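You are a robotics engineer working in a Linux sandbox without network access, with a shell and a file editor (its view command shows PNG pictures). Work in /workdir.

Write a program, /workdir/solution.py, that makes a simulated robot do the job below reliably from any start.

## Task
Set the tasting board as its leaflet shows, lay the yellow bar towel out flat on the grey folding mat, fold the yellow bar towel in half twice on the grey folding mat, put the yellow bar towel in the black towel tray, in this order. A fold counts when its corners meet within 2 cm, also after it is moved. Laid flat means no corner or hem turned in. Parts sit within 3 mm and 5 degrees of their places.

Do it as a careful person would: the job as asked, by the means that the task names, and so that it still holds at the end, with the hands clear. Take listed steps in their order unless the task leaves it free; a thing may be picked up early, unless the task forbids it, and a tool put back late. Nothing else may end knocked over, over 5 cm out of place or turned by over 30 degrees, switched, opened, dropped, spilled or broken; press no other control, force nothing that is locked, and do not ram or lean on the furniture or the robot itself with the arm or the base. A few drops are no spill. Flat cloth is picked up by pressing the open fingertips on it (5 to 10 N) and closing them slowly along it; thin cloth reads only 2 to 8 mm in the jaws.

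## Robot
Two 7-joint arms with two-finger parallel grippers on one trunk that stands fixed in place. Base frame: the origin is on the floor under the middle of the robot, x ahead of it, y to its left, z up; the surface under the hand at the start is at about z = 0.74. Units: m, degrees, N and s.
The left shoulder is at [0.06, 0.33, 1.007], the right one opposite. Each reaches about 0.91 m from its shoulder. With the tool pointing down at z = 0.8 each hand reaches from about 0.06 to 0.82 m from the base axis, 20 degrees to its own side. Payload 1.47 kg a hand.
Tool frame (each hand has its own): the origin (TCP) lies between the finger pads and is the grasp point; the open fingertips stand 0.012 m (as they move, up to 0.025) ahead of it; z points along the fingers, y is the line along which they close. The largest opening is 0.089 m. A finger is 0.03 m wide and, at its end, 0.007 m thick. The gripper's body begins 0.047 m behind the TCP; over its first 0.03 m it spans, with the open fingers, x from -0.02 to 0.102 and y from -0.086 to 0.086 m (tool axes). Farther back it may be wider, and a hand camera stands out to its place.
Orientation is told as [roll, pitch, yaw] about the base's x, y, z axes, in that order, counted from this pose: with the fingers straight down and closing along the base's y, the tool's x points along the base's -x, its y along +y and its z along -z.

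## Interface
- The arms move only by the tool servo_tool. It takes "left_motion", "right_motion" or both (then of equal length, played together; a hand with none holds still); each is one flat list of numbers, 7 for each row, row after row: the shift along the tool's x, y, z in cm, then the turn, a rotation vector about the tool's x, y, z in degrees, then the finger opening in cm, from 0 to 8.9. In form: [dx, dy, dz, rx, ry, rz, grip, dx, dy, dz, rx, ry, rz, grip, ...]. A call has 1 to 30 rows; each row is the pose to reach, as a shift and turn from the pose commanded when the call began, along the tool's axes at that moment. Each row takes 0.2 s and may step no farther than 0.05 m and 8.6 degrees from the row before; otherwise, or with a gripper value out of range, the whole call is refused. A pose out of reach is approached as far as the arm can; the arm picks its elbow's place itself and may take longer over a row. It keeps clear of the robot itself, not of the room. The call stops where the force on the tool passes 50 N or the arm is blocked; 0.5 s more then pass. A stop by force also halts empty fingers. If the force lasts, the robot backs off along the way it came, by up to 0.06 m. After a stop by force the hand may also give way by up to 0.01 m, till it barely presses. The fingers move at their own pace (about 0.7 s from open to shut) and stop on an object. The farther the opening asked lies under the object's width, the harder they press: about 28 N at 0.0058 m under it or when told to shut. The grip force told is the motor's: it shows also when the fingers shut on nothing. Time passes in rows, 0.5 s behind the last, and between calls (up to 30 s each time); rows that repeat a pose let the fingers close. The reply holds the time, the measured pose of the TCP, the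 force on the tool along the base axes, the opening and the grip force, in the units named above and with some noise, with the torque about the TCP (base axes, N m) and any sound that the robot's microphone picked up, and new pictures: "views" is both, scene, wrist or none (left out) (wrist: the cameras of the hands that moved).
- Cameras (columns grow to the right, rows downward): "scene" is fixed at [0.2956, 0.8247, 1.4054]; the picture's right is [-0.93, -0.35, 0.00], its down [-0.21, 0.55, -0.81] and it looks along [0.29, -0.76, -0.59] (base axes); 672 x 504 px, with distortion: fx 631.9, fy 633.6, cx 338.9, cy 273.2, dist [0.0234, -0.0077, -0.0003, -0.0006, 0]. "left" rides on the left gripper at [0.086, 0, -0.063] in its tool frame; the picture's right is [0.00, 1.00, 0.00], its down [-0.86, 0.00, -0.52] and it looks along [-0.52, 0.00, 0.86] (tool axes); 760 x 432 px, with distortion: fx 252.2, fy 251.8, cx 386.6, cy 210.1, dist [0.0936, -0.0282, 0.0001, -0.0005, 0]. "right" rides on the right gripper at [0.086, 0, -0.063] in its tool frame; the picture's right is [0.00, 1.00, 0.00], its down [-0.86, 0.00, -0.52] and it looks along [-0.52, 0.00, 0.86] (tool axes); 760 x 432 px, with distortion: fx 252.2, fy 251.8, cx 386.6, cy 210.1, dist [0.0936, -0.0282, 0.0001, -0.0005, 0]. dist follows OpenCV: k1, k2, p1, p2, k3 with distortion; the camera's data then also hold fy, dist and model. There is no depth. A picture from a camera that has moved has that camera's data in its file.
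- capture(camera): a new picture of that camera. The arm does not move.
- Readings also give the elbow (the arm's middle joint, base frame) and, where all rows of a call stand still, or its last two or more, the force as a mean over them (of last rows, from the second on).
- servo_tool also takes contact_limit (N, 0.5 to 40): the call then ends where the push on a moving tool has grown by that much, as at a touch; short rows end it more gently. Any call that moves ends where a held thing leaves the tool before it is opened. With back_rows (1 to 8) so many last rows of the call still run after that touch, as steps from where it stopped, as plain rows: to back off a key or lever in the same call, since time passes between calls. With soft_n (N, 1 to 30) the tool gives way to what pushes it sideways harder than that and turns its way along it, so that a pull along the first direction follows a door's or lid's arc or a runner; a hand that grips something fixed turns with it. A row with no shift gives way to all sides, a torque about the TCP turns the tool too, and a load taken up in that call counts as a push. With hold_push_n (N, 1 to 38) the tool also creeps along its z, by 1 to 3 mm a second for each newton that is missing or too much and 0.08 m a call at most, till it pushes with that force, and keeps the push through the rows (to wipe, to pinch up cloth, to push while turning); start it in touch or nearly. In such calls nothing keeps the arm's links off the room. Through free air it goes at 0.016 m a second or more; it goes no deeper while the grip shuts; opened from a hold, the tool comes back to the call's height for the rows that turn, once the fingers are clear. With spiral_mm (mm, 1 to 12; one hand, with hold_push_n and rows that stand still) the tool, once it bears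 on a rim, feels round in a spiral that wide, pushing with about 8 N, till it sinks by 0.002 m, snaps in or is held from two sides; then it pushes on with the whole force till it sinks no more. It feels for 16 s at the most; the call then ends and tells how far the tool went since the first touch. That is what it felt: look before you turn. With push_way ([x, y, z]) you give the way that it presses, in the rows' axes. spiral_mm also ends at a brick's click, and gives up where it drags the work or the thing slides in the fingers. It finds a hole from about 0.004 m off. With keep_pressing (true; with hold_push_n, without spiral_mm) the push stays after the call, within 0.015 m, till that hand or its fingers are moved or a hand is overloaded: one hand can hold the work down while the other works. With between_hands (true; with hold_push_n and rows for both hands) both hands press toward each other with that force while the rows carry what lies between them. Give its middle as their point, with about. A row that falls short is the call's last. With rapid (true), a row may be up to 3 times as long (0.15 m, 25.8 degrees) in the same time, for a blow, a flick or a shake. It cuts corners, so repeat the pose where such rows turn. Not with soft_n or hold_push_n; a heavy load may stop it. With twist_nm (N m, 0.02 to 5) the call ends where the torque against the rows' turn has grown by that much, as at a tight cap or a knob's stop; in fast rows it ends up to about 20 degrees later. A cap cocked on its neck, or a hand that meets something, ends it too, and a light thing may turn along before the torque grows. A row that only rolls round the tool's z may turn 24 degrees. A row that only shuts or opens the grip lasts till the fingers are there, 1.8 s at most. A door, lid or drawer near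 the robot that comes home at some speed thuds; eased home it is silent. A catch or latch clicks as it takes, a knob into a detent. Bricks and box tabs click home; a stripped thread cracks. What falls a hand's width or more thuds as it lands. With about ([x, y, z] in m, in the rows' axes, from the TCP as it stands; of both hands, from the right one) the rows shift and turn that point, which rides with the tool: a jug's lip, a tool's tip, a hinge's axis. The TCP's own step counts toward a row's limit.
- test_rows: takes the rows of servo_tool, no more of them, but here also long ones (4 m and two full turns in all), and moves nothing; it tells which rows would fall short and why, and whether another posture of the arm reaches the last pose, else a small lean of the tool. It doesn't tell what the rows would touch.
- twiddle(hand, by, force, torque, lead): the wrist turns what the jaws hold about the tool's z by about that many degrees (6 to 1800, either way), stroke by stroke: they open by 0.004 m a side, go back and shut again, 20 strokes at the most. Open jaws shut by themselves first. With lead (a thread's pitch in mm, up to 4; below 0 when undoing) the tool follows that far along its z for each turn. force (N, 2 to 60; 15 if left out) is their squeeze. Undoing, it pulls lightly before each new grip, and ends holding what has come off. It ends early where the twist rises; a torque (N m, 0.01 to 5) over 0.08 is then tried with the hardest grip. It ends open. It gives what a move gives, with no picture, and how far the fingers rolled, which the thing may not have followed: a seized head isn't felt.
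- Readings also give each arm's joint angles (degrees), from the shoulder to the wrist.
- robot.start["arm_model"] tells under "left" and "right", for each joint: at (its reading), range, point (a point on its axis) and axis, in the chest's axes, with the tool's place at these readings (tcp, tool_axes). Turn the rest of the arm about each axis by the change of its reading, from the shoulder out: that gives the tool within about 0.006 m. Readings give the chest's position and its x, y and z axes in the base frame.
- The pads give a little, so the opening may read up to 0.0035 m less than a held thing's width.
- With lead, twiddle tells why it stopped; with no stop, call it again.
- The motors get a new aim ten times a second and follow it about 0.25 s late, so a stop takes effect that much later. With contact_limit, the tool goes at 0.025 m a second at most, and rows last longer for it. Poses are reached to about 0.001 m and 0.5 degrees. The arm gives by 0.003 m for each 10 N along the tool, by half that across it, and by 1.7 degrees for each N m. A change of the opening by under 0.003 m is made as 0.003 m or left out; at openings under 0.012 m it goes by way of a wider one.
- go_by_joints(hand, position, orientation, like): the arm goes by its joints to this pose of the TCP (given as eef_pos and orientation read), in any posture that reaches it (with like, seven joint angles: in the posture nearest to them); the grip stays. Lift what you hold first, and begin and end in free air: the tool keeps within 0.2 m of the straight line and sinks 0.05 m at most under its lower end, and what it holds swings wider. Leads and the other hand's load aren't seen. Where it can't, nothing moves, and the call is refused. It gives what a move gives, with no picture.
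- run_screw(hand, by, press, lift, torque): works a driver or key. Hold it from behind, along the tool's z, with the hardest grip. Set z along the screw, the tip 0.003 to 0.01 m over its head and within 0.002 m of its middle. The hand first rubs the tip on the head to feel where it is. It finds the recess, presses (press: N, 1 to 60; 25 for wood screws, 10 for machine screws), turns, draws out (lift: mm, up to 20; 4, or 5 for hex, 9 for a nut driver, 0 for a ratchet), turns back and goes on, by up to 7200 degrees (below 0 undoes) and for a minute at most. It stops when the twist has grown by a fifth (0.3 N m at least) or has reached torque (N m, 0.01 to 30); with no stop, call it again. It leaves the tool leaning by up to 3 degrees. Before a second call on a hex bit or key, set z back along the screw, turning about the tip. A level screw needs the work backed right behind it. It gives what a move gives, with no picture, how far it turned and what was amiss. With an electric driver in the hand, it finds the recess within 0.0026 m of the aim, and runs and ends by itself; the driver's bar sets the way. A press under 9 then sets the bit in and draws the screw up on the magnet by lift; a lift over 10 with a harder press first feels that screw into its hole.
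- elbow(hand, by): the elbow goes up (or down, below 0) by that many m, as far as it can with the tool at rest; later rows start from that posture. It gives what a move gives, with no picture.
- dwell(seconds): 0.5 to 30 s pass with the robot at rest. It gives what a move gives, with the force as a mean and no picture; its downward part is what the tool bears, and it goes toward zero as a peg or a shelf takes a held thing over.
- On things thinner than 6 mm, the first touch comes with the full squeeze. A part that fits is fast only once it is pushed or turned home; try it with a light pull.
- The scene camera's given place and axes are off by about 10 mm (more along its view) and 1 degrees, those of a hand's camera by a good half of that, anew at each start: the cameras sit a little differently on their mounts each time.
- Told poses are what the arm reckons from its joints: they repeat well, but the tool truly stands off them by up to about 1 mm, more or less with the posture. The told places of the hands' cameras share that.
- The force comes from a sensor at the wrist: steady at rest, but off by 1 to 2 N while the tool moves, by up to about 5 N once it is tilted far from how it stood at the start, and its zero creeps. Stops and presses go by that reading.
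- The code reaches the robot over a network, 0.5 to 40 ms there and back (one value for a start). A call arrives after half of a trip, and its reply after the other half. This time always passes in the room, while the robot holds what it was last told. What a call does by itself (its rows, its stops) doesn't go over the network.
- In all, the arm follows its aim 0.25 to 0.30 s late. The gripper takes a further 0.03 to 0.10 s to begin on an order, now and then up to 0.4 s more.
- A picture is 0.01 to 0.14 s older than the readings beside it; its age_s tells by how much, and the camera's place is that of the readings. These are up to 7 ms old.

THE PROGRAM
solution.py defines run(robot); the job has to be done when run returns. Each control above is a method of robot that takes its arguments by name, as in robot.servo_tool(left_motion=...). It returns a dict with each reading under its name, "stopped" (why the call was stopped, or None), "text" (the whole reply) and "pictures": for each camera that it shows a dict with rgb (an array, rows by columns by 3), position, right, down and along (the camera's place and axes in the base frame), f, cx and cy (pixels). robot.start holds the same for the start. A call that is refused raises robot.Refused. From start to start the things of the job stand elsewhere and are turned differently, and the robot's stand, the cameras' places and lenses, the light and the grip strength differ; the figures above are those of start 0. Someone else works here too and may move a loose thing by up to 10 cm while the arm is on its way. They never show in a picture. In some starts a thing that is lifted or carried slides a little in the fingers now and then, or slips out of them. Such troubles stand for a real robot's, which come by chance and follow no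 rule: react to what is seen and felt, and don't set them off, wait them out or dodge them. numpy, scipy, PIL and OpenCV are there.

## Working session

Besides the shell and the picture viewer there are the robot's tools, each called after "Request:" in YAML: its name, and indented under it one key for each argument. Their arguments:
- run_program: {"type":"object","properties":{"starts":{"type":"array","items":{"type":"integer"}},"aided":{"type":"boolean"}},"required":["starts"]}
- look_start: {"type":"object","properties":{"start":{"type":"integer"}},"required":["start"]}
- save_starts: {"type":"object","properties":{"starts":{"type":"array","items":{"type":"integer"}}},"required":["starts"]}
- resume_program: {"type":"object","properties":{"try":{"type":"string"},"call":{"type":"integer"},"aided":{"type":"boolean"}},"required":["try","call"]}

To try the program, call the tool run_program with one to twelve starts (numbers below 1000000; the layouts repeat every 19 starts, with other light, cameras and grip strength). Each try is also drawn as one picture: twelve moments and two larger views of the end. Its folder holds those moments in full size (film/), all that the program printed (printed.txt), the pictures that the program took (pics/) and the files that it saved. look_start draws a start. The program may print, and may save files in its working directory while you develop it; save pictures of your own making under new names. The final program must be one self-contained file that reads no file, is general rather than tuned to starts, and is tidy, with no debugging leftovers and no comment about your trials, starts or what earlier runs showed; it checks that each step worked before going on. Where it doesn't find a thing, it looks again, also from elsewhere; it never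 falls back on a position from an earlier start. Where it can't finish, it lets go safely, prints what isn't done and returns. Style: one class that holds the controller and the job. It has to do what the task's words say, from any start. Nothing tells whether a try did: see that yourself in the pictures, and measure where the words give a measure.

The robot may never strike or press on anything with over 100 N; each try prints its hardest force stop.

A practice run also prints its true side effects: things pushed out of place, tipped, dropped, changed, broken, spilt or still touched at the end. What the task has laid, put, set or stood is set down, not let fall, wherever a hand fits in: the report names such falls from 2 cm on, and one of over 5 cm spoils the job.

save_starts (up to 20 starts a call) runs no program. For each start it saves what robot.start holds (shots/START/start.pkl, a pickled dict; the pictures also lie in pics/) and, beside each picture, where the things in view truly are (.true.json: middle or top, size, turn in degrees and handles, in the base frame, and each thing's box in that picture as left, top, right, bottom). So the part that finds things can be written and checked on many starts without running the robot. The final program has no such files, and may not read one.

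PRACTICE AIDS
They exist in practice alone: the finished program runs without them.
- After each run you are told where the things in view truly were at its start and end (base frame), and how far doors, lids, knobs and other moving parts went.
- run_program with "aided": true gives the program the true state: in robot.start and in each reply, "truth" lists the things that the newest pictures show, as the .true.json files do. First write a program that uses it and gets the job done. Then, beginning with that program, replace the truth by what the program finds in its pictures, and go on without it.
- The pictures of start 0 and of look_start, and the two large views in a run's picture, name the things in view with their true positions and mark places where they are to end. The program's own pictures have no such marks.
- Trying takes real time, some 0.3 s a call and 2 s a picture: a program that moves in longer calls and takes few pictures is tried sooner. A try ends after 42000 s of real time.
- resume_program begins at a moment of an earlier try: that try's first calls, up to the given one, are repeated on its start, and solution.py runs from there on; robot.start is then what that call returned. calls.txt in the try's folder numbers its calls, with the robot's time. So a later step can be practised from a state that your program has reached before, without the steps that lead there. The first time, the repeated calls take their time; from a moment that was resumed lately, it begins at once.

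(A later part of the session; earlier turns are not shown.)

View /workdir/tmp/a.png

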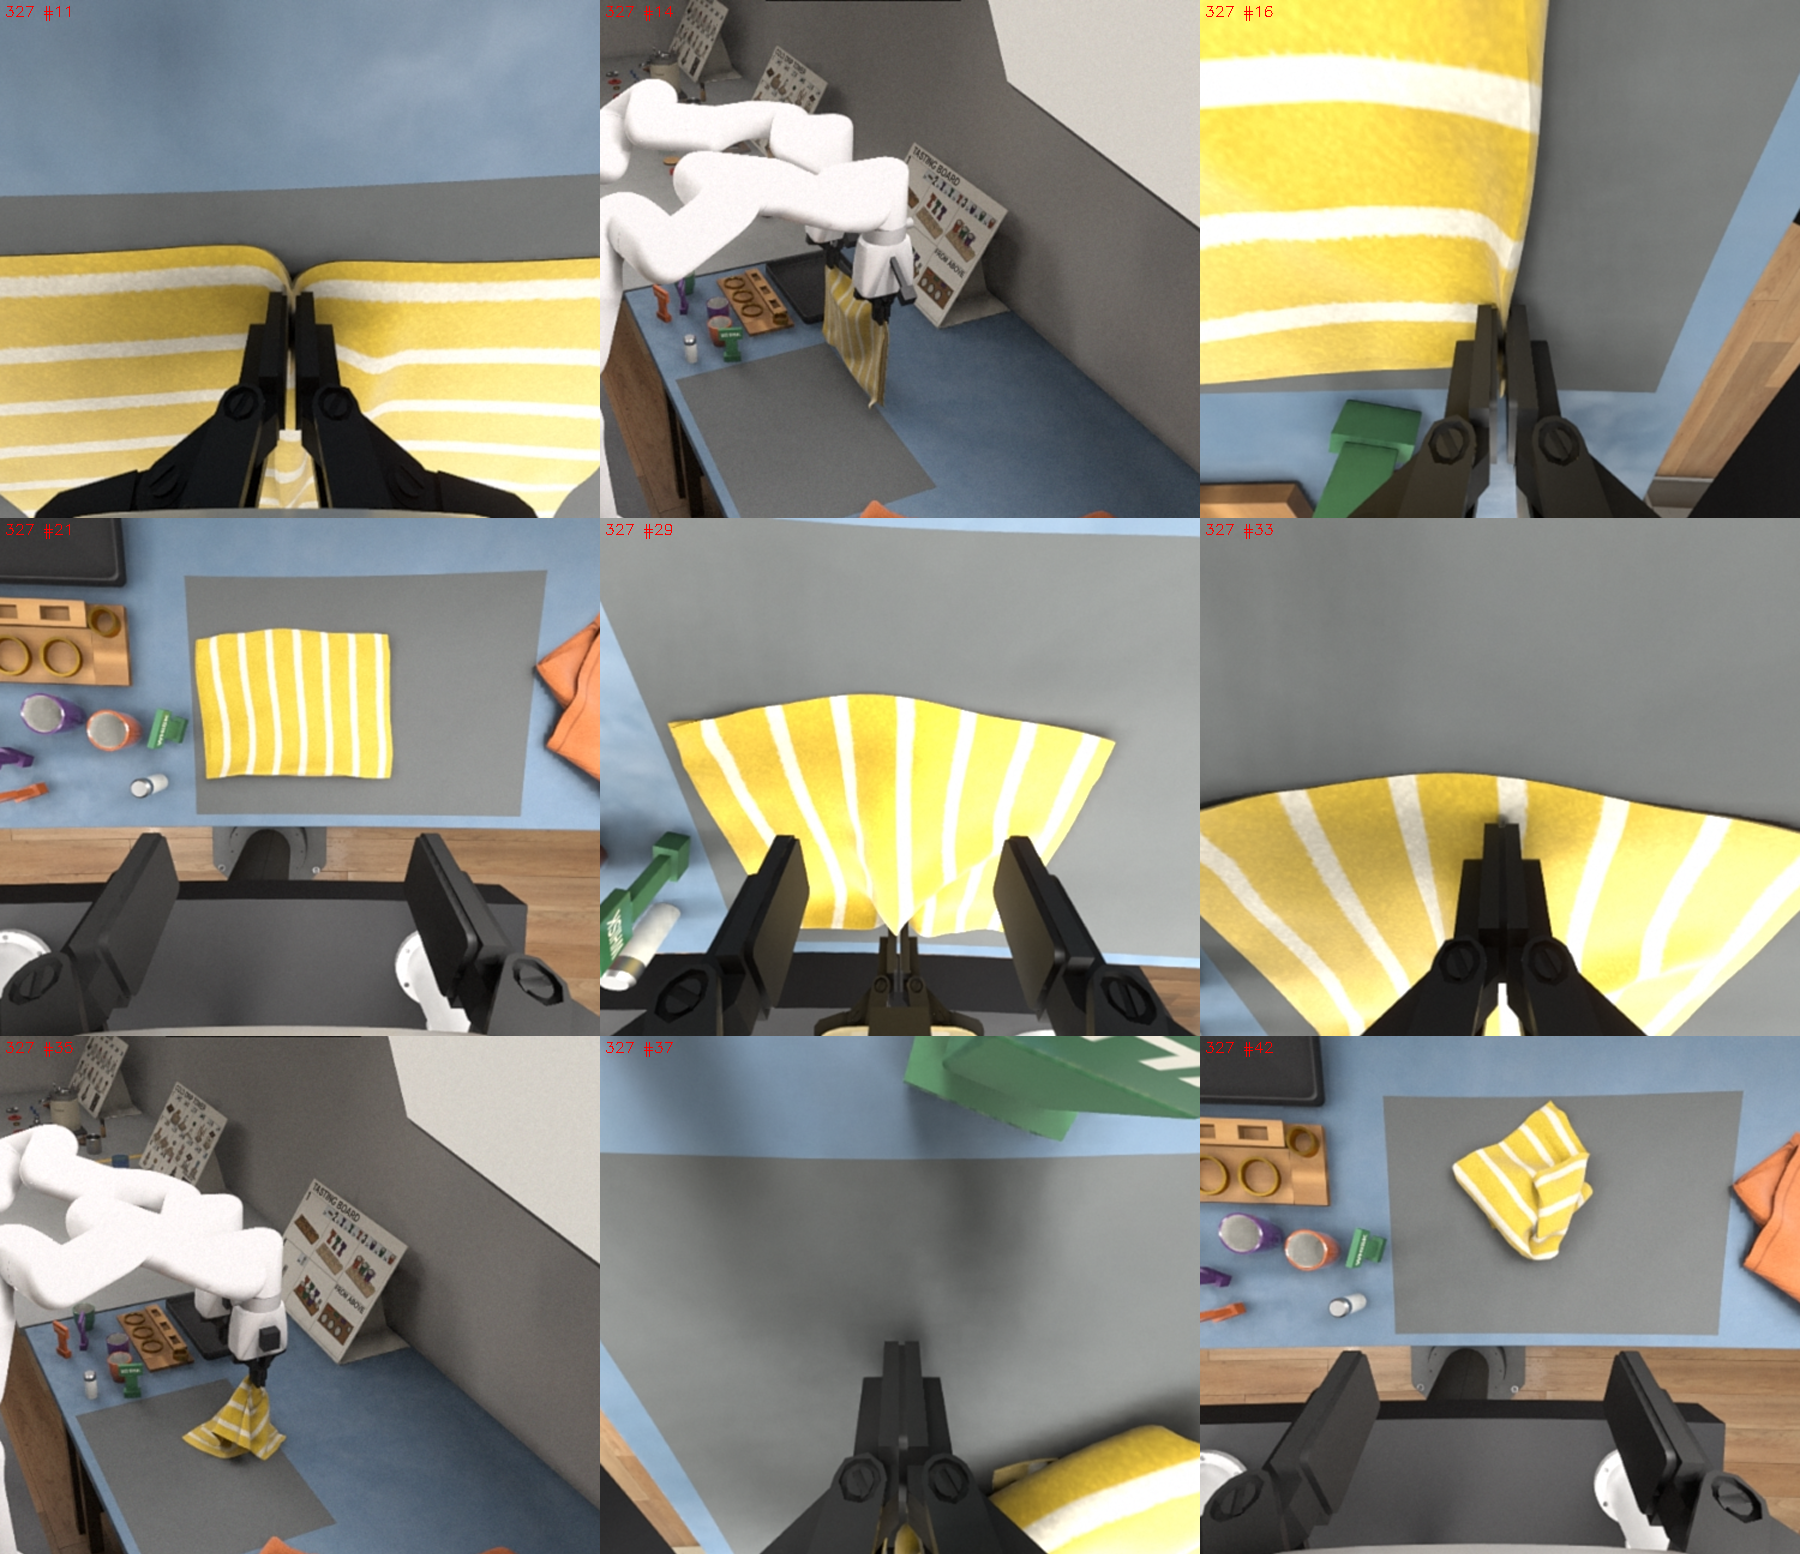

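```bash
cd /workdir; cat dev/x.py; cat solution.py | head -80; wc -l src/*.py
```

```text
# helpers for aided experiments
KNOWN={}
def T(tag='',cam='scene'):
    out=j.robot.r.capture(camera=cam); j.robot.save('capture',{'camera':cam},out)
    for t in out['truth']: KNOWN[t['name']]=t
    t=KNOWN['yellow bar towel']; c=np.array(t['own_corners'])
    d=[norm(c[a]-c[b]) for a,b in ((0,1),(3,2),(0,3),(1,2),(0,2),(1,3))]
    log('#%d %s'%(j.robot.n-1,tag),str(np.round(c*1000).astype(int).tolist()).replace(' ',''),'top',int(t['top_z']*1000),'open',t['lies_open'],'d',*[int(x*1000) for x in d],'w %.1f %.1f'%(j.width(LEFT)*1000,j.width(RIGHT)*1000))
    return c
def gather(spots,span,force):
    "symmetric pinch; spots: hand -> (xy,yaw)"
    P=lambda h,up:aim(spots[h][0],TABLE+tip_length(span)+up,spots[h][1])
    j.move({h:[P(h,.06),P(h,.02)] for h in spots},grip=span)
    for h in spots: j.feel(h,P(h,-.01),2)
    ups={h:round((j.pose(h)[2]-P(h,0)[2])*1000,1) for h in spots}
    widths=span,*np.linspace(span,.013,int(span/.007)),0,0,0
    j.play({h:[(j.told[h].copy(),w) for w in widths] for h in spots},hold_push_n=force)
    j.move({h:[j.shifted(h,up=.008)] for h in spots},rest=1)
    log('  gather',ups,{h:round(j.width(h)*1000,1) for h in spots})
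import glob,os
def pick(first,options):
    "the option for this run, by the number of run folders"
    n=max(int(os.path.basename(d)[:3]) for d in glob.glob('/workdir/runs/[0-9]*'))
    if not os.path.basename(os.getcwd()).startswith('%03d'%n): n+=1
    P=options[(n-first)%len(options)]; log('P',n,P); return P
AWAY={LEFT:aim((.22,.62),1.0,200),RIGHT:REST[RIGHT]}
def ends(c):
    o=np.argsort(c[:,1]); r=c[o[:2],:2].mean(0); l=c[o[2:],:2].mean(0); way=heading(l-r); return l,r,way,unit(way),unit(way+90)
def letgo(hands,w=.035):
    j.move({h:[j.told[h]] for h in hands},grip=w,rest=4)
    j.move({h:[j.shifted(h,up=.08)] for h in hands},pace=.02)
def fold1(c,mat,span=.05,force=6,off=0.,lean=0,inset=.022):
    l,r,way,u,n=ends(c)
    sp={LEFT:(l-inset*u+off*n,way),RIGHT:(r+inset*u+off*n,way-180)}
    j.travel({h:aim(sp[h][0],.86,sp[h][1]) for h in HANDS},clear=.93)
    gather(sp,span,force)
    h=.136-span/2; mid=(l+r)/2; half=norm(l-r)/2-inset
    def st(hand,a,up,le=0): return aim((mat[0]-a,mid[1]+SIDE[hand]*half),.766+up,90*SIDE[hand],(le,0))
    j.move({k:[j.shifted(k,up=h+.01),st(k,-.11,h+.035)] for k in HANDS},pace=.02,rest=3)
    T('hang1')
    j.move({k:[st(k,-.10,h+.025),st(k,0,h-.02),st(k,.085,.03,lean),st(k,.11,.005,lean)] for k in HANDS},pace=.02,rest=1)
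    letgo(HANDS,.03)
    j.travel(AWAY)
    return T('fold1')
def crease(c,inset=.118,force=6):
    l,r,way,u,n=ends(c)
    for k in (.045,.105,.165):
        sp={LEFT:l-k*u+inset*n,RIGHT:r+(.21-k)*u+inset*n}
        j.travel({h:aim(sp[h],.80,way+90 if h==LEFT else way-270) for h in HANDS},clear=.8 if k>.05 else .93,grip=.022)
        for h in HANDS: j.feel(h,aim(sp[h],.75,j.told[h][3]),force)
        j.move({h:[j.shifted(h,up=.04)] for h in HANDS},pace=.02)
    j.travel(AWAY)
    return T('creased')
def fold2(c,mat,inset=.06,span=.056,force=8,off=0.,lean=0,sg=1):
    l,r,way,u,n=ends(c)
    m=(l+r)/2+inset*n+off*u; yaw=way-270
    j.travel({RIGHT:aim(m,.86,yaw)},clear=.9)
    gather({RIGHT:(m,yaw)},span,force)
    h=.205-span/2
    def st(a,up,le=0): return aim((mat[0]-.02,mat[1]+sg*a),.766+up,-180,(0,-le*sg))
    j.go(RIGHT,j.shifted(RIGHT,up=h+.02),st(-.19,h+.045),pace=.02,rest=3)
    T('hang2')
    j.go(RIGHT,st(-.18,h+.035),st(-.03,h-.02),st(.11,.035,lean),st(.14,.008,lean),pace=.02,rest=1)
    T('laid2')
    letgo([RIGHT])
    j.travel(AWAY)
    return T('fold2')
def stow(c,tray,depth=.052,force=8,sg=1,lean=0):
    cen=np.array(KNOWN['yellow bar towel']['centre'][:2]); k=np.array(KNOWN['yellow bar towel']['corners'])[:,:2]
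    k=k[np.argsort(k[:,1])]; edge=k[2:].mean(0); way=heading(k[:2].mean(0)-edge)
    yaw=way+(270 if sg>0 else 90)
    j.travel({LEFT:aim(edge,.88,yaw)})
    j.pinch(LEFT,edge,way,yaw,depth,force)
    T('pinched3')
    h=.18
    def st(a,up,le=0): return aim((tray[0],tray[1]+sg*a),.766+up,180,(0,-le*sg))
    j.go(LEFT,j.shifted(LEFT,.05*unit(way),.08),j.shifted(LEFT,.1*unit(way),h+.03),j.shifted(LEFT,.1*unit(way),h+.12),aim((tray[0]-.1,tray[1]-sg*.2),.766+h+.12,180),st(-.2,h+.04),pace=.02,rest=3)
    T('hang3')
    j.go(LEFT,st(-.15,h+.015),st(-.04,h-.035),st(.055,.04,lean),st(.08,.014,lean),pace=.02,rest=1)
    T('laid3')
    letgo([LEFT])
    j.travel(AWAY)
    return T('tray')
def ungather(hand,span,force=4):
    j.feel(hand,j.shifted(hand,up=-.03),2)
    j.play({hand:[(j.told[hand].copy(),w) for w in (*np.linspace(.013,span,int(span/.007)),span)]},hold_push_n=force)
    j.go(hand,j.shifted(hand,up=.04),pace=.02)
def iron(hand,at,way,yaw,stroke=.06,force=5,hover=.012,back=.04):
    "closed fingers slide up to 'at', press, and the leading one irons outward"
    u=unit(way); F=lambda d,up,w=0:aim(at+d*u,TABLE+tip_length(w)+up,yaw)
    j.go(hand,F(-back,.06),grip=0,rest=2)
    j.go(hand,F(-back,hover),pace=.02); j.go(hand,F(0,hover),pace=.01)
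    j.feel(hand,F(0,-.01),2); up=j.pose(hand)[2]-F(0,0)[2]
    ws=0,*np.linspace(.013,stroke,int(stroke/.008)),stroke
    j.play({hand:[(F(w/2,up,w),w) for w in ws]},hold_push_n=force)
    j.go(hand,j.shifted(hand,up=.06),pace=.02)
    log('  iron up %.1f'%(up*1000))
def flip2(c,inset=.06,depth=.048,force=7,apex=.12,delta=0,cam=RIGHT):
    l,r,way,u,n=ends(c)
    o=np.argsort(c[:,1]); r=r-u*((r-c[o[0],:2])@u)*0.5
    edge=r+inset*n; yaw=way-270
    j.travel({RIGHT:aim(edge,.86,yaw)},clear=.9)
    j.pinch(RIGHT,edge,way,yaw,depth,force)
    T('pinched2',cam)
    at=l+inset*n-(depth-delta)*u
    j.go(RIGHT,*j.arch(RIGHT,at,yaw,apex,.014),pace=.02)
    j.feel(RIGHT,j.shifted(RIGHT,up=-.03),2.5)
    T('laid2',cam)
    p=j.told[RIGHT].copy()
    j.play({RIGHT:[(p+(*(w/2*u),0,0,0,0),w) for w in (.013,.025,.037,.05,.05)]})
    T('opened2',cam)
    j.go(RIGHT,j.shifted(RIGHT,-.012*u,.004),j.shifted(RIGHT,-.018*u,.06),pace=.015)
    T('free2',cam)
    iron(RIGHT,at-.008*u,way,yaw)
    T('ironed2',cam)
    j.travel(AWAY)
    return T('fold2')
def stow2(c,tray,inset=.055,depth=.06,force=8):
    k=np.array(KNOWN['yellow bar towel']['corners'])[:,:2]
    k=k[np.argsort(k[:,1])]; way=heading(k[:2].mean(0)-k[2:].mean(0)); u=unit(way)
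    edge=c[:,:2].mean(0)-inset*unit(way+90); edge=edge+u*((c[:,:2]-edge)@u).min()
    yaw=way+270
    j.travel({LEFT:aim(edge,.88,yaw)})
    j.pinch(LEFT,edge,way,yaw,depth,force)
    T('pinched3',LEFT)
    h=.205-depth
    def st(a,up): return aim((tray[0],tray[1]+a),.766+up,180)
    j.go(LEFT,j.shifted(LEFT,.02*u,.06),j.shifted(LEFT,.03*u,h+.04),j.shifted(LEFT,.0*u,h+.12),aim((tray[0]-.1,tray[1]-.2),.766+h+.12,180),st(-.18,h+.05),pace=.02,rest=3)
    T('hang3')
    j.go(LEFT,st(-.14,h+.02),st(-.06,h-.03),st(.025,.04),st(.05,.018),pace=.02,rest=1)
    T('laid3',LEFT)
    p=j.told[LEFT].copy()
    j.play({LEFT:[(p+(0,w/2,0,0,0,0),w) for w in (.013,.025,.037,.05,.06,.06,.06)]})
    j.go(LEFT,j.shifted(LEFT,up=.08),pace=.02)
    T('free3',LEFT)
    j.travel(AWAY)
    return T('tray')
import pickle
def restore(run,idx):
    "take over what the job knew at a capture of an earlier try"
    j.__dict__.update(pickle.load(open('/workdir/runs/%s/rec/state_%04d.pkl'%(run,idx),'rb')))
def stow3(chart,depth=.05,force=6,inset=.062,sg=-1,lean=0):
    self=j
    def station(past, up,le=0):
        way = 90 + wrap(heading(self.tray[:2, 1]) - 90, 180)
        p=reaching(aim(self.tray[:2, 3] + sg*past * unit(way), 0.766 + up, way + 90)); p[5]-=sg*le; return p
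    def reaching(pose):
        way = pose[:2] - SHOULDER[LEFT]
        lean = np.clip(260 * (norm(way) - REACH + 0.015 + 0.25 * max(pose[2] - 0.9, 0)), 0, 40)
        return aim(pose, pose[2], pose[3], lean * unit(heading(way)))
    corner = self.quad(chart)[2]
    self.take_end(LEFT, corner, depth, force, 0.003, .016, inset)
    T('pinched',LEFT)
    drop=.175
    back = unit(corner['long'])
    around = aim((self.board[0, 3] + 0.12, self.board_end() - 0.03), 0.88 + drop, 180)
    self.sweep({LEFT: [self.shifted(LEFT, 0.02 * back, 0.06), self.shifted(LEFT, 0.1 * back, drop + 0.0),
                       self.shifted(LEFT, 0.1 * back, drop + 0.11), reaching(around), station(-0.18, drop + 0.11),station(-0.18, drop + 0.06)]}, pace=0.02, rest=3)
    T('hang')
    slope = (-0.18, drop + 0.05), (-0.13, drop + 0.02), (-0.05, drop - 0.035,lean/2), (0.05, 0.04,lean), (0.075, 0.018,lean)
    self.sweep({LEFT: [station(*knot) for knot in slope]}, pace=0.02, rest=1)
    T('laid',LEFT)
    self.release({LEFT: self.told[LEFT][3] - 90*sg}, 0.04)
    self.look_down(LEFT, self.tray[:2, 3], 1.0)
def press(hand,xy,yaw,force,width=0,z0=.80,hold=0):
    j.go(hand,aim(j.told[hand],max(z0,j.told[hand][2]),j.told[hand][3]),aim(xy,z0,yaw),pace=.03,grip=width)
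    j.feel(hand,aim(xy,.755,yaw),force)
    z=j.pose(hand)[2]-tip_length(width)
    if hold: j.robot.dwell(seconds=hold)
    j.go(hand,aim(xy,z0,yaw),pace=.02,rest=2); return round(z*1000,1)
START=int(os.getcwd().split('start')[-1]) if 'start' in os.getcwd() else 0
def quick():
    "to the flat towel, without setting the board"
    j.travel({RIGHT: REST[RIGHT]}); j.survey([]); Job.make_room=lambda s:None; j.prepare()
    return j.lay_out()
def fold2x(chart,inset,depth,more=0.,force=7,side=.006):
    self=j
    def over(edge):
        return aim(edge - side * unit(goal['short']) + (depth + 0.009 - more) * unit(goal['long']), 0.782, goal['long'] - 90)
    _, goal, corner, _ = self.quad(chart)
    self.take_end(RIGHT, corner, depth, force, 0.0015, .006, inset)
    T('pinched2',RIGHT)
    start, end = self.told[RIGHT], over(goal['tip'] + inset * unit(goal['short']))
    arch = (0.04, 0.02), (0.35, 0.1), (0.5, 0.112), (0.65, 0.1), (0.93, 0.03), (1, 0.004)
    self.sweep({RIGHT: [start + share * (end - start) + (0, 0, up, 0, 0, 0) for share, up in arch]}, pace=0.02)
    edge = self.end(self.see_close(RIGHT, 0.005), goal, inset)
    self.go(RIGHT, over(edge), pace=0.005)
    self.feel(RIGHT, self.shifted(RIGHT, up=-0.03), 2.5)
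    self.release({RIGHT: goal['long'] + 180})
def stowx(chart,inset,depth,force=8):
    self=j
    def station(past, up):
        way = 90 + wrap(heading(self.tray[:2, 1]) - 90, 180)
        return reaching(aim(self.tray[:2, 3] + past * unit(way)+(.0675-inset)*unit(way-90), 0.766 + up, way + 90))
    def reaching(pose):
        way = pose[:2] - SHOULDER[LEFT]
        lean = np.clip(260 * (norm(way) - REACH + 0.015 + 0.25 * max(pose[2] - 0.9, 0)), 0, 40)
        return aim(pose, pose[2], pose[3], lean * unit(heading(way)))
    corner = self.quad(chart)[1]
    drop = LENGTH / 2 - self.take_end(LEFT, corner, depth, force, 0.0015,.006,inset)
    T('pinched3',LEFT)
    back = unit(corner['long'])
    around = aim((self.board[0, 3] + 0.12, self.board_end() - 0.03), 0.88 + drop, 180)
    self.sweep({LEFT: [self.shifted(LEFT, 0.02 * back, 0.06), self.shifted(LEFT, 0.03 * back, drop + 0.04),
                       self.shifted(LEFT, 0.03 * back, drop + 0.11), reaching(around), station(-0.18, drop + 0.06)]}, pace=0.02, rest=3)
    T('hang3',LEFT)
    slope = (-0.18, drop + 0.05), (-0.14, drop + 0.02), (-0.06, drop - 0.03), (drop-.125, 0.04), (drop-.1, 0.018)
    self.sweep({LEFT: [station(*knot) for knot in slope]}, pace=0.02, rest=1)
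    self.release({LEFT: self.told[LEFT][3] - 90}, depth)
    self.look_down(LEFT, self.tray[:2, 3], 1.0)
def strip():
    "the folded towel's outline corners by the right camera"
    chart=j.see_towel(j.towel_place()-(0.06,0),0.006); q=j.quad(chart)
    log('quad',[np.round(c['tip']*1000) for c in q]); return chart,q
def midfold(q,inset=.008,span=.056,force=6,lean=0,cam=LEFT,sg=1):
    way=heading(q[0]['tip']-q[3]['tip']); u=unit(way); n=unit(way-90)
    M=(q[0]['tip']+q[3]['tip'])/2+inset*n; yaw=way-270
    j.travel({RIGHT:aim(M,.86,yaw),LEFT:aim((M[0]+.25,M[1]+.27),.92,225,25*unit(225))},grip=span)
    j.gather({RIGHT:(M,yaw)},span,force)
    T('pinched',cam)
    j.go(RIGHT,j.shifted(RIGHT,up=.07),pace=.015,rest=2); T('tent',cam)
    j.go(RIGHT,j.shifted(RIGHT,up=.16),pace=.015,rest=3); T('hang',cam)
    return M,u,n,yaw
def twofold(q,inset=.008,span=.056,force=6,tent=.07,far=.112,low=.035,w2=.06,out=6,lean=0,endup=.008,dy=0.):
    way=heading(q[0]['tip']-q[3]['tip']); u=unit(way); n=unit(way-90)
    M=(q[0]['tip']+q[3]['tip'])/2; H=(q[1]['tip']+q[2]['tip'])/2
    N=M+inset*n; F=M+far*n+((H-M)@u+dy)*u
    yaw={LEFT:way-90,RIGHT:way-270}
    j.travel({LEFT:aim(N,.86,yaw[LEFT]),RIGHT:REST[RIGHT]},grip=span)
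    j.gather({LEFT:(N,yaw[LEFT])},span,force)
    j.go(LEFT,aim(N,.773+tent,yaw[LEFT],out*n),pace=.015,rest=1)
    j.travel({RIGHT:aim(F+.04*n,.9,yaw[RIGHT],-out*n)},grip=w2)
    T('tent',RIGHT)
    z=TABLE+low+.024
    j.go(RIGHT,aim(F,.87,yaw[RIGHT],-out*n),aim(F,z,yaw[RIGHT],-out*n),pace=.015,rest=1)
    T('over',RIGHT)
    j.work_fingers({RIGHT:None},(w2,*np.linspace(w2,.013,5),0,0,0))
    T('ridge',RIGHT)
    h=.205-span/2
    y0=j.mat[1,3]+.2; gap=far-inset; x=j.mat[0,3]-.03
    def st(hand,a,up,le=0):
        s=SIDE[hand]; return aim((x-s*gap/2,y0+a),.766+up,90*s-90,(s*out,le))
    j.move({k:[j.shifted(k,up=.02+.03*(k==RIGHT)),st(k,-.1,h+.03),st(k,0,h+.04)] for k in HANDS},pace=.02,rest=3)
    T('hang')
    j.move({k:[st(k,-.01,h+.025),st(k,-.14,h-.03,lean/2),st(k,-.25,.035,lean),st(k,-.28,endup,lean)] for k in HANDS},pace=.02,rest=1)
    T('laid')
    j.release(dict.fromkeys(HANDS),.035); j.move({k:[j.shifted(k,(-.04*SIDE[k],.05*SIDE[k]),.05)] for k in HANDS})
    chart=j.see_towel(vec(x,y0-.17),.01)
    T('fold2',RIGHT)
    return chart
def onefold(q,hand=RIGHT,inset=.008,span=.056,force=6,tent=.01,far=.068,low=.012,w2=.06,sg=1,lean=0,endup=.008,dy=0.,fast=.02):
    way=heading(q[0]['tip']-q[3]['tip']); u=unit(way); n=unit(way-90)
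    M=(q[0]['tip']+q[3]['tip'])/2+dy*u; H=(q[1]['tip']+q[2]['tip'])/2+dy*u
    N=M+inset*n; F=M+far*n+((H-M)@u*far/.136)*u
    yaw=way-90+180*SIDE[hand]
    j.travel({**REST,hand:aim(N,.86,yaw)},grip=span)
    j.gather({hand:(N,yaw)},span,force)
    z=TABLE+low+.024
    j.go(hand,aim(N,.773+tent,yaw),pace=.015,rest=1)
    j.work_fingers({hand:None},(0,.013,.025,.04,w2,w2))
    T('tunnel',hand)
    j.go(hand,aim(F,.773+tent+.005,yaw),aim(F,z,yaw),pace=.015,rest=1)
    T('over',hand)
    j.work_fingers({hand:None},(w2,*np.linspace(w2,.013,5),0,0,0))
    T('ridge',hand)
    h=.205-span/2
    y0=j.mat[1,3]-sg*.2; x=j.mat[0,3]-.03
    def st(a,up,le=0): return aim((x,y0+sg*a),.766+up,180*SIDE[hand],(0,-sg*le))
    j.go(hand,j.shifted(hand,up=h+.02),st(0,h+.04),pace=.02,rest=3)
    T('hang')
    j.go(hand,st(.01,h+.015),st(.15,h-.03,lean/2),st(.26,.035,lean),st(.29,endup,lean),pace=fast,rest=1)
    T('laid',hand)
    j.release({hand:None},.035)
    chart=j.see_towel(vec(x,y0+sg*.17),.01)
    T('fold2',RIGHT)
    return chart
def sidecarry(chart,depth=.045,force=7,at=.5,lean=20,endup=.018,flip=False):
    q=j.quad(chart); log('quad',[np.round(c['tip']*1000) for c in q])
    way=heading(q[0]['tip']-q[3]['tip']); n=unit(way-90); mid=q[0]['tip']*(1-at)+q[3]['tip']*at
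    j.clear_way(LEFT); j.hover({LEFT:(mid+.02*n,way)},depth+.01)
    edge=j.edge(j.see_close(LEFT,.012),mid,way-90); log('edge',edge)
    j.pinch(LEFT,edge,way-90,way,depth,force)
    T('pinched3',LEFT)
    drop=.136-depth
    def st(a,up,le=0):
        p=j.tray[:2,3]+(a,(.5-at)*.205); le=max(le,260*(norm(p-SHOULDER[LEFT])-REACH+.015))
        return aim(p,.766+up,90,(le,0))
    around=aim((j.board[0,3]+.12,j.board_end()-.03),.88+drop,90,(15,0))
    j.go(LEFT,j.shifted(LEFT,.01*n,.04),j.shifted(LEFT,.02*n,drop+.04),pace=.02,rest=2)
    T('lifted3',LEFT)
    j.go(LEFT,j.shifted(LEFT,up=.09),around,st(.1,drop+.12),st(.11,drop+.05),pace=.02,rest=3)
    T('hang3')
    j.go(LEFT,st(.1,drop+.03),st(.07,drop),st(.03,drop-.025,lean/2),st(-.025,.035,lean),st(-.068+depth,endup,lean),pace=.015,rest=1)
    T('laid3',LEFT)
    j.release({LEFT:180},depth)
    j.look_down(LEFT,j.tray[:2,3],1.0)
    T('tray',LEFT)
def two(c,way,gap,z,yaw0,lean=0):
    "way: heading from right hand to left"
    return {h:aim(vec(*c)+SIDE[h]*gap/2*unit(way),z,yaw0[h]+way,(lean,0)) for h in HANDS}
def swing(drop,end,tag,span=.03,lean=0,endup=.005,slide=.08):
    "lift, turn side by side, draw down till the hands are at end"
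    line=j.told[LEFT][:2]-j.told[RIGHT][:2]; way=90+wrap(heading(line)-90); gap=norm(line); c=(j.told[LEFT][:2]+j.told[RIGHT][:2])/2
    yaw0={h:j.told[h][3]-way for h in HANDS}; top=vec(*end)+(drop+slide,0)
    dz={h:0 for h in HANDS}
    P=[two(c+s*(top-c),way+s*(90-way),gap,.766+up,yaw0) for s,up in ((0,.5*drop),(.1,.85*drop),(.3,drop+.03),(.65,drop+.035),(1,drop+.035))]
    j.sweep({h:[p[h] for p in P] for h in HANDS},pace=.02,rest=3)
    T('hang'+tag)
    P=[two(vec(*end)+(x,0),90,gap,.766+up,yaw0,le) for x,up,le in ((drop+slide-.01,drop+.015,0),(drop+slide-.13,drop-.025,lean/2),(.025,.03,lean),(0,endup,lean))]
    j.sweep({h:[p[h] for p in P] for h in HANDS},pace=.02,rest=1)
    T('laid'+tag,LEFT)
    j.release(dict.fromkeys(HANDS),span)
def place2(): return min(j.mat[1,3]+.09,j.board_end()-.17)
def across(chart,inset=.022):
    q=j.quad(chart); log('quad',[np.round(c['tip']*1000) for c in q])
    near=(q[0]['tip']+q[3]['tip'])/2; far=(q[1]['tip']+q[2]['tip'])/2; way=heading(far-near); n=unit(way)
    spots={LEFT:(near+inset*n,way+180),RIGHT:(far-inset*n,way-180)}
    j.hover(spots,.05)
    j.gather(spots,.05,6)
    T('pinched1',RIGHT)
    swing(.18,(j.mat[0,3]-.1,place2()),'1')
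    chart=j.see_towel(vec(j.mat[0,3],place2()),.006); T('fold1',RIGHT)
    return chart
def along(chart,inset=.008,span=.056,force=6,tent=.02,back=.025,low=.012,w2=.07,dy=0.):
    q=j.quad(chart); log('quad',[np.round(c['tip']*1000) for c in q])
    near=(q[0]['tip']+q[3]['tip'])/2; far=(q[1]['tip']+q[2]['tip'])/2; way=heading(far-near); n=unit(way)
    N=j.edge(chart,near,way)+inset*n; F=far-back*n+(0,dy)
    j.travel({**REST,RIGHT:aim(N,.86,way-180)},grip=span)
    j.gather({RIGHT:(N,way-180)},span,force)
    j.go(RIGHT,aim(N,.773+tent,way-180),pace=.015,rest=1)
    j.travel({LEFT:aim(F,.86,way+180)},grip=w2)
    T('tent',LEFT)
    j.go(LEFT,aim(F,TABLE+low+.022,way+180),pace=.015,rest=1)
    j.work_fingers({LEFT:None},(w2,*np.linspace(w2,.013,5),0,0,0))
    j.go(RIGHT,aim(N,.775,way-180),pace=.015)
    T('ridge',LEFT)
    swing(.11,(j.mat[0,3]-.06,place2()),'2',.04)
    chart=j.see_towel(vec(j.mat[0,3],place2()),.01); T('fold2',RIGHT)
    return chart
import sys; sys.path.insert(0,'/workdir/dev')
import dbg  # d9866552
TEXT=r'''
restore('049_start327',106)
chart=j.see_towel(j.towel_place()+(.12,.03))
chart=across(chart)
chart=along(chart)
'''
def run(robot): dbg.trial(robot,TEXT)
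  108 src/00_head.py
  114 src/10_things.py
  126 src/20_arms.py
  256 src/30_see.py
  345 src/40_board.py
  166 src/50_cloth.py
  423 src/60_towel.py
   12 src/90_run.py
 1550 total
```

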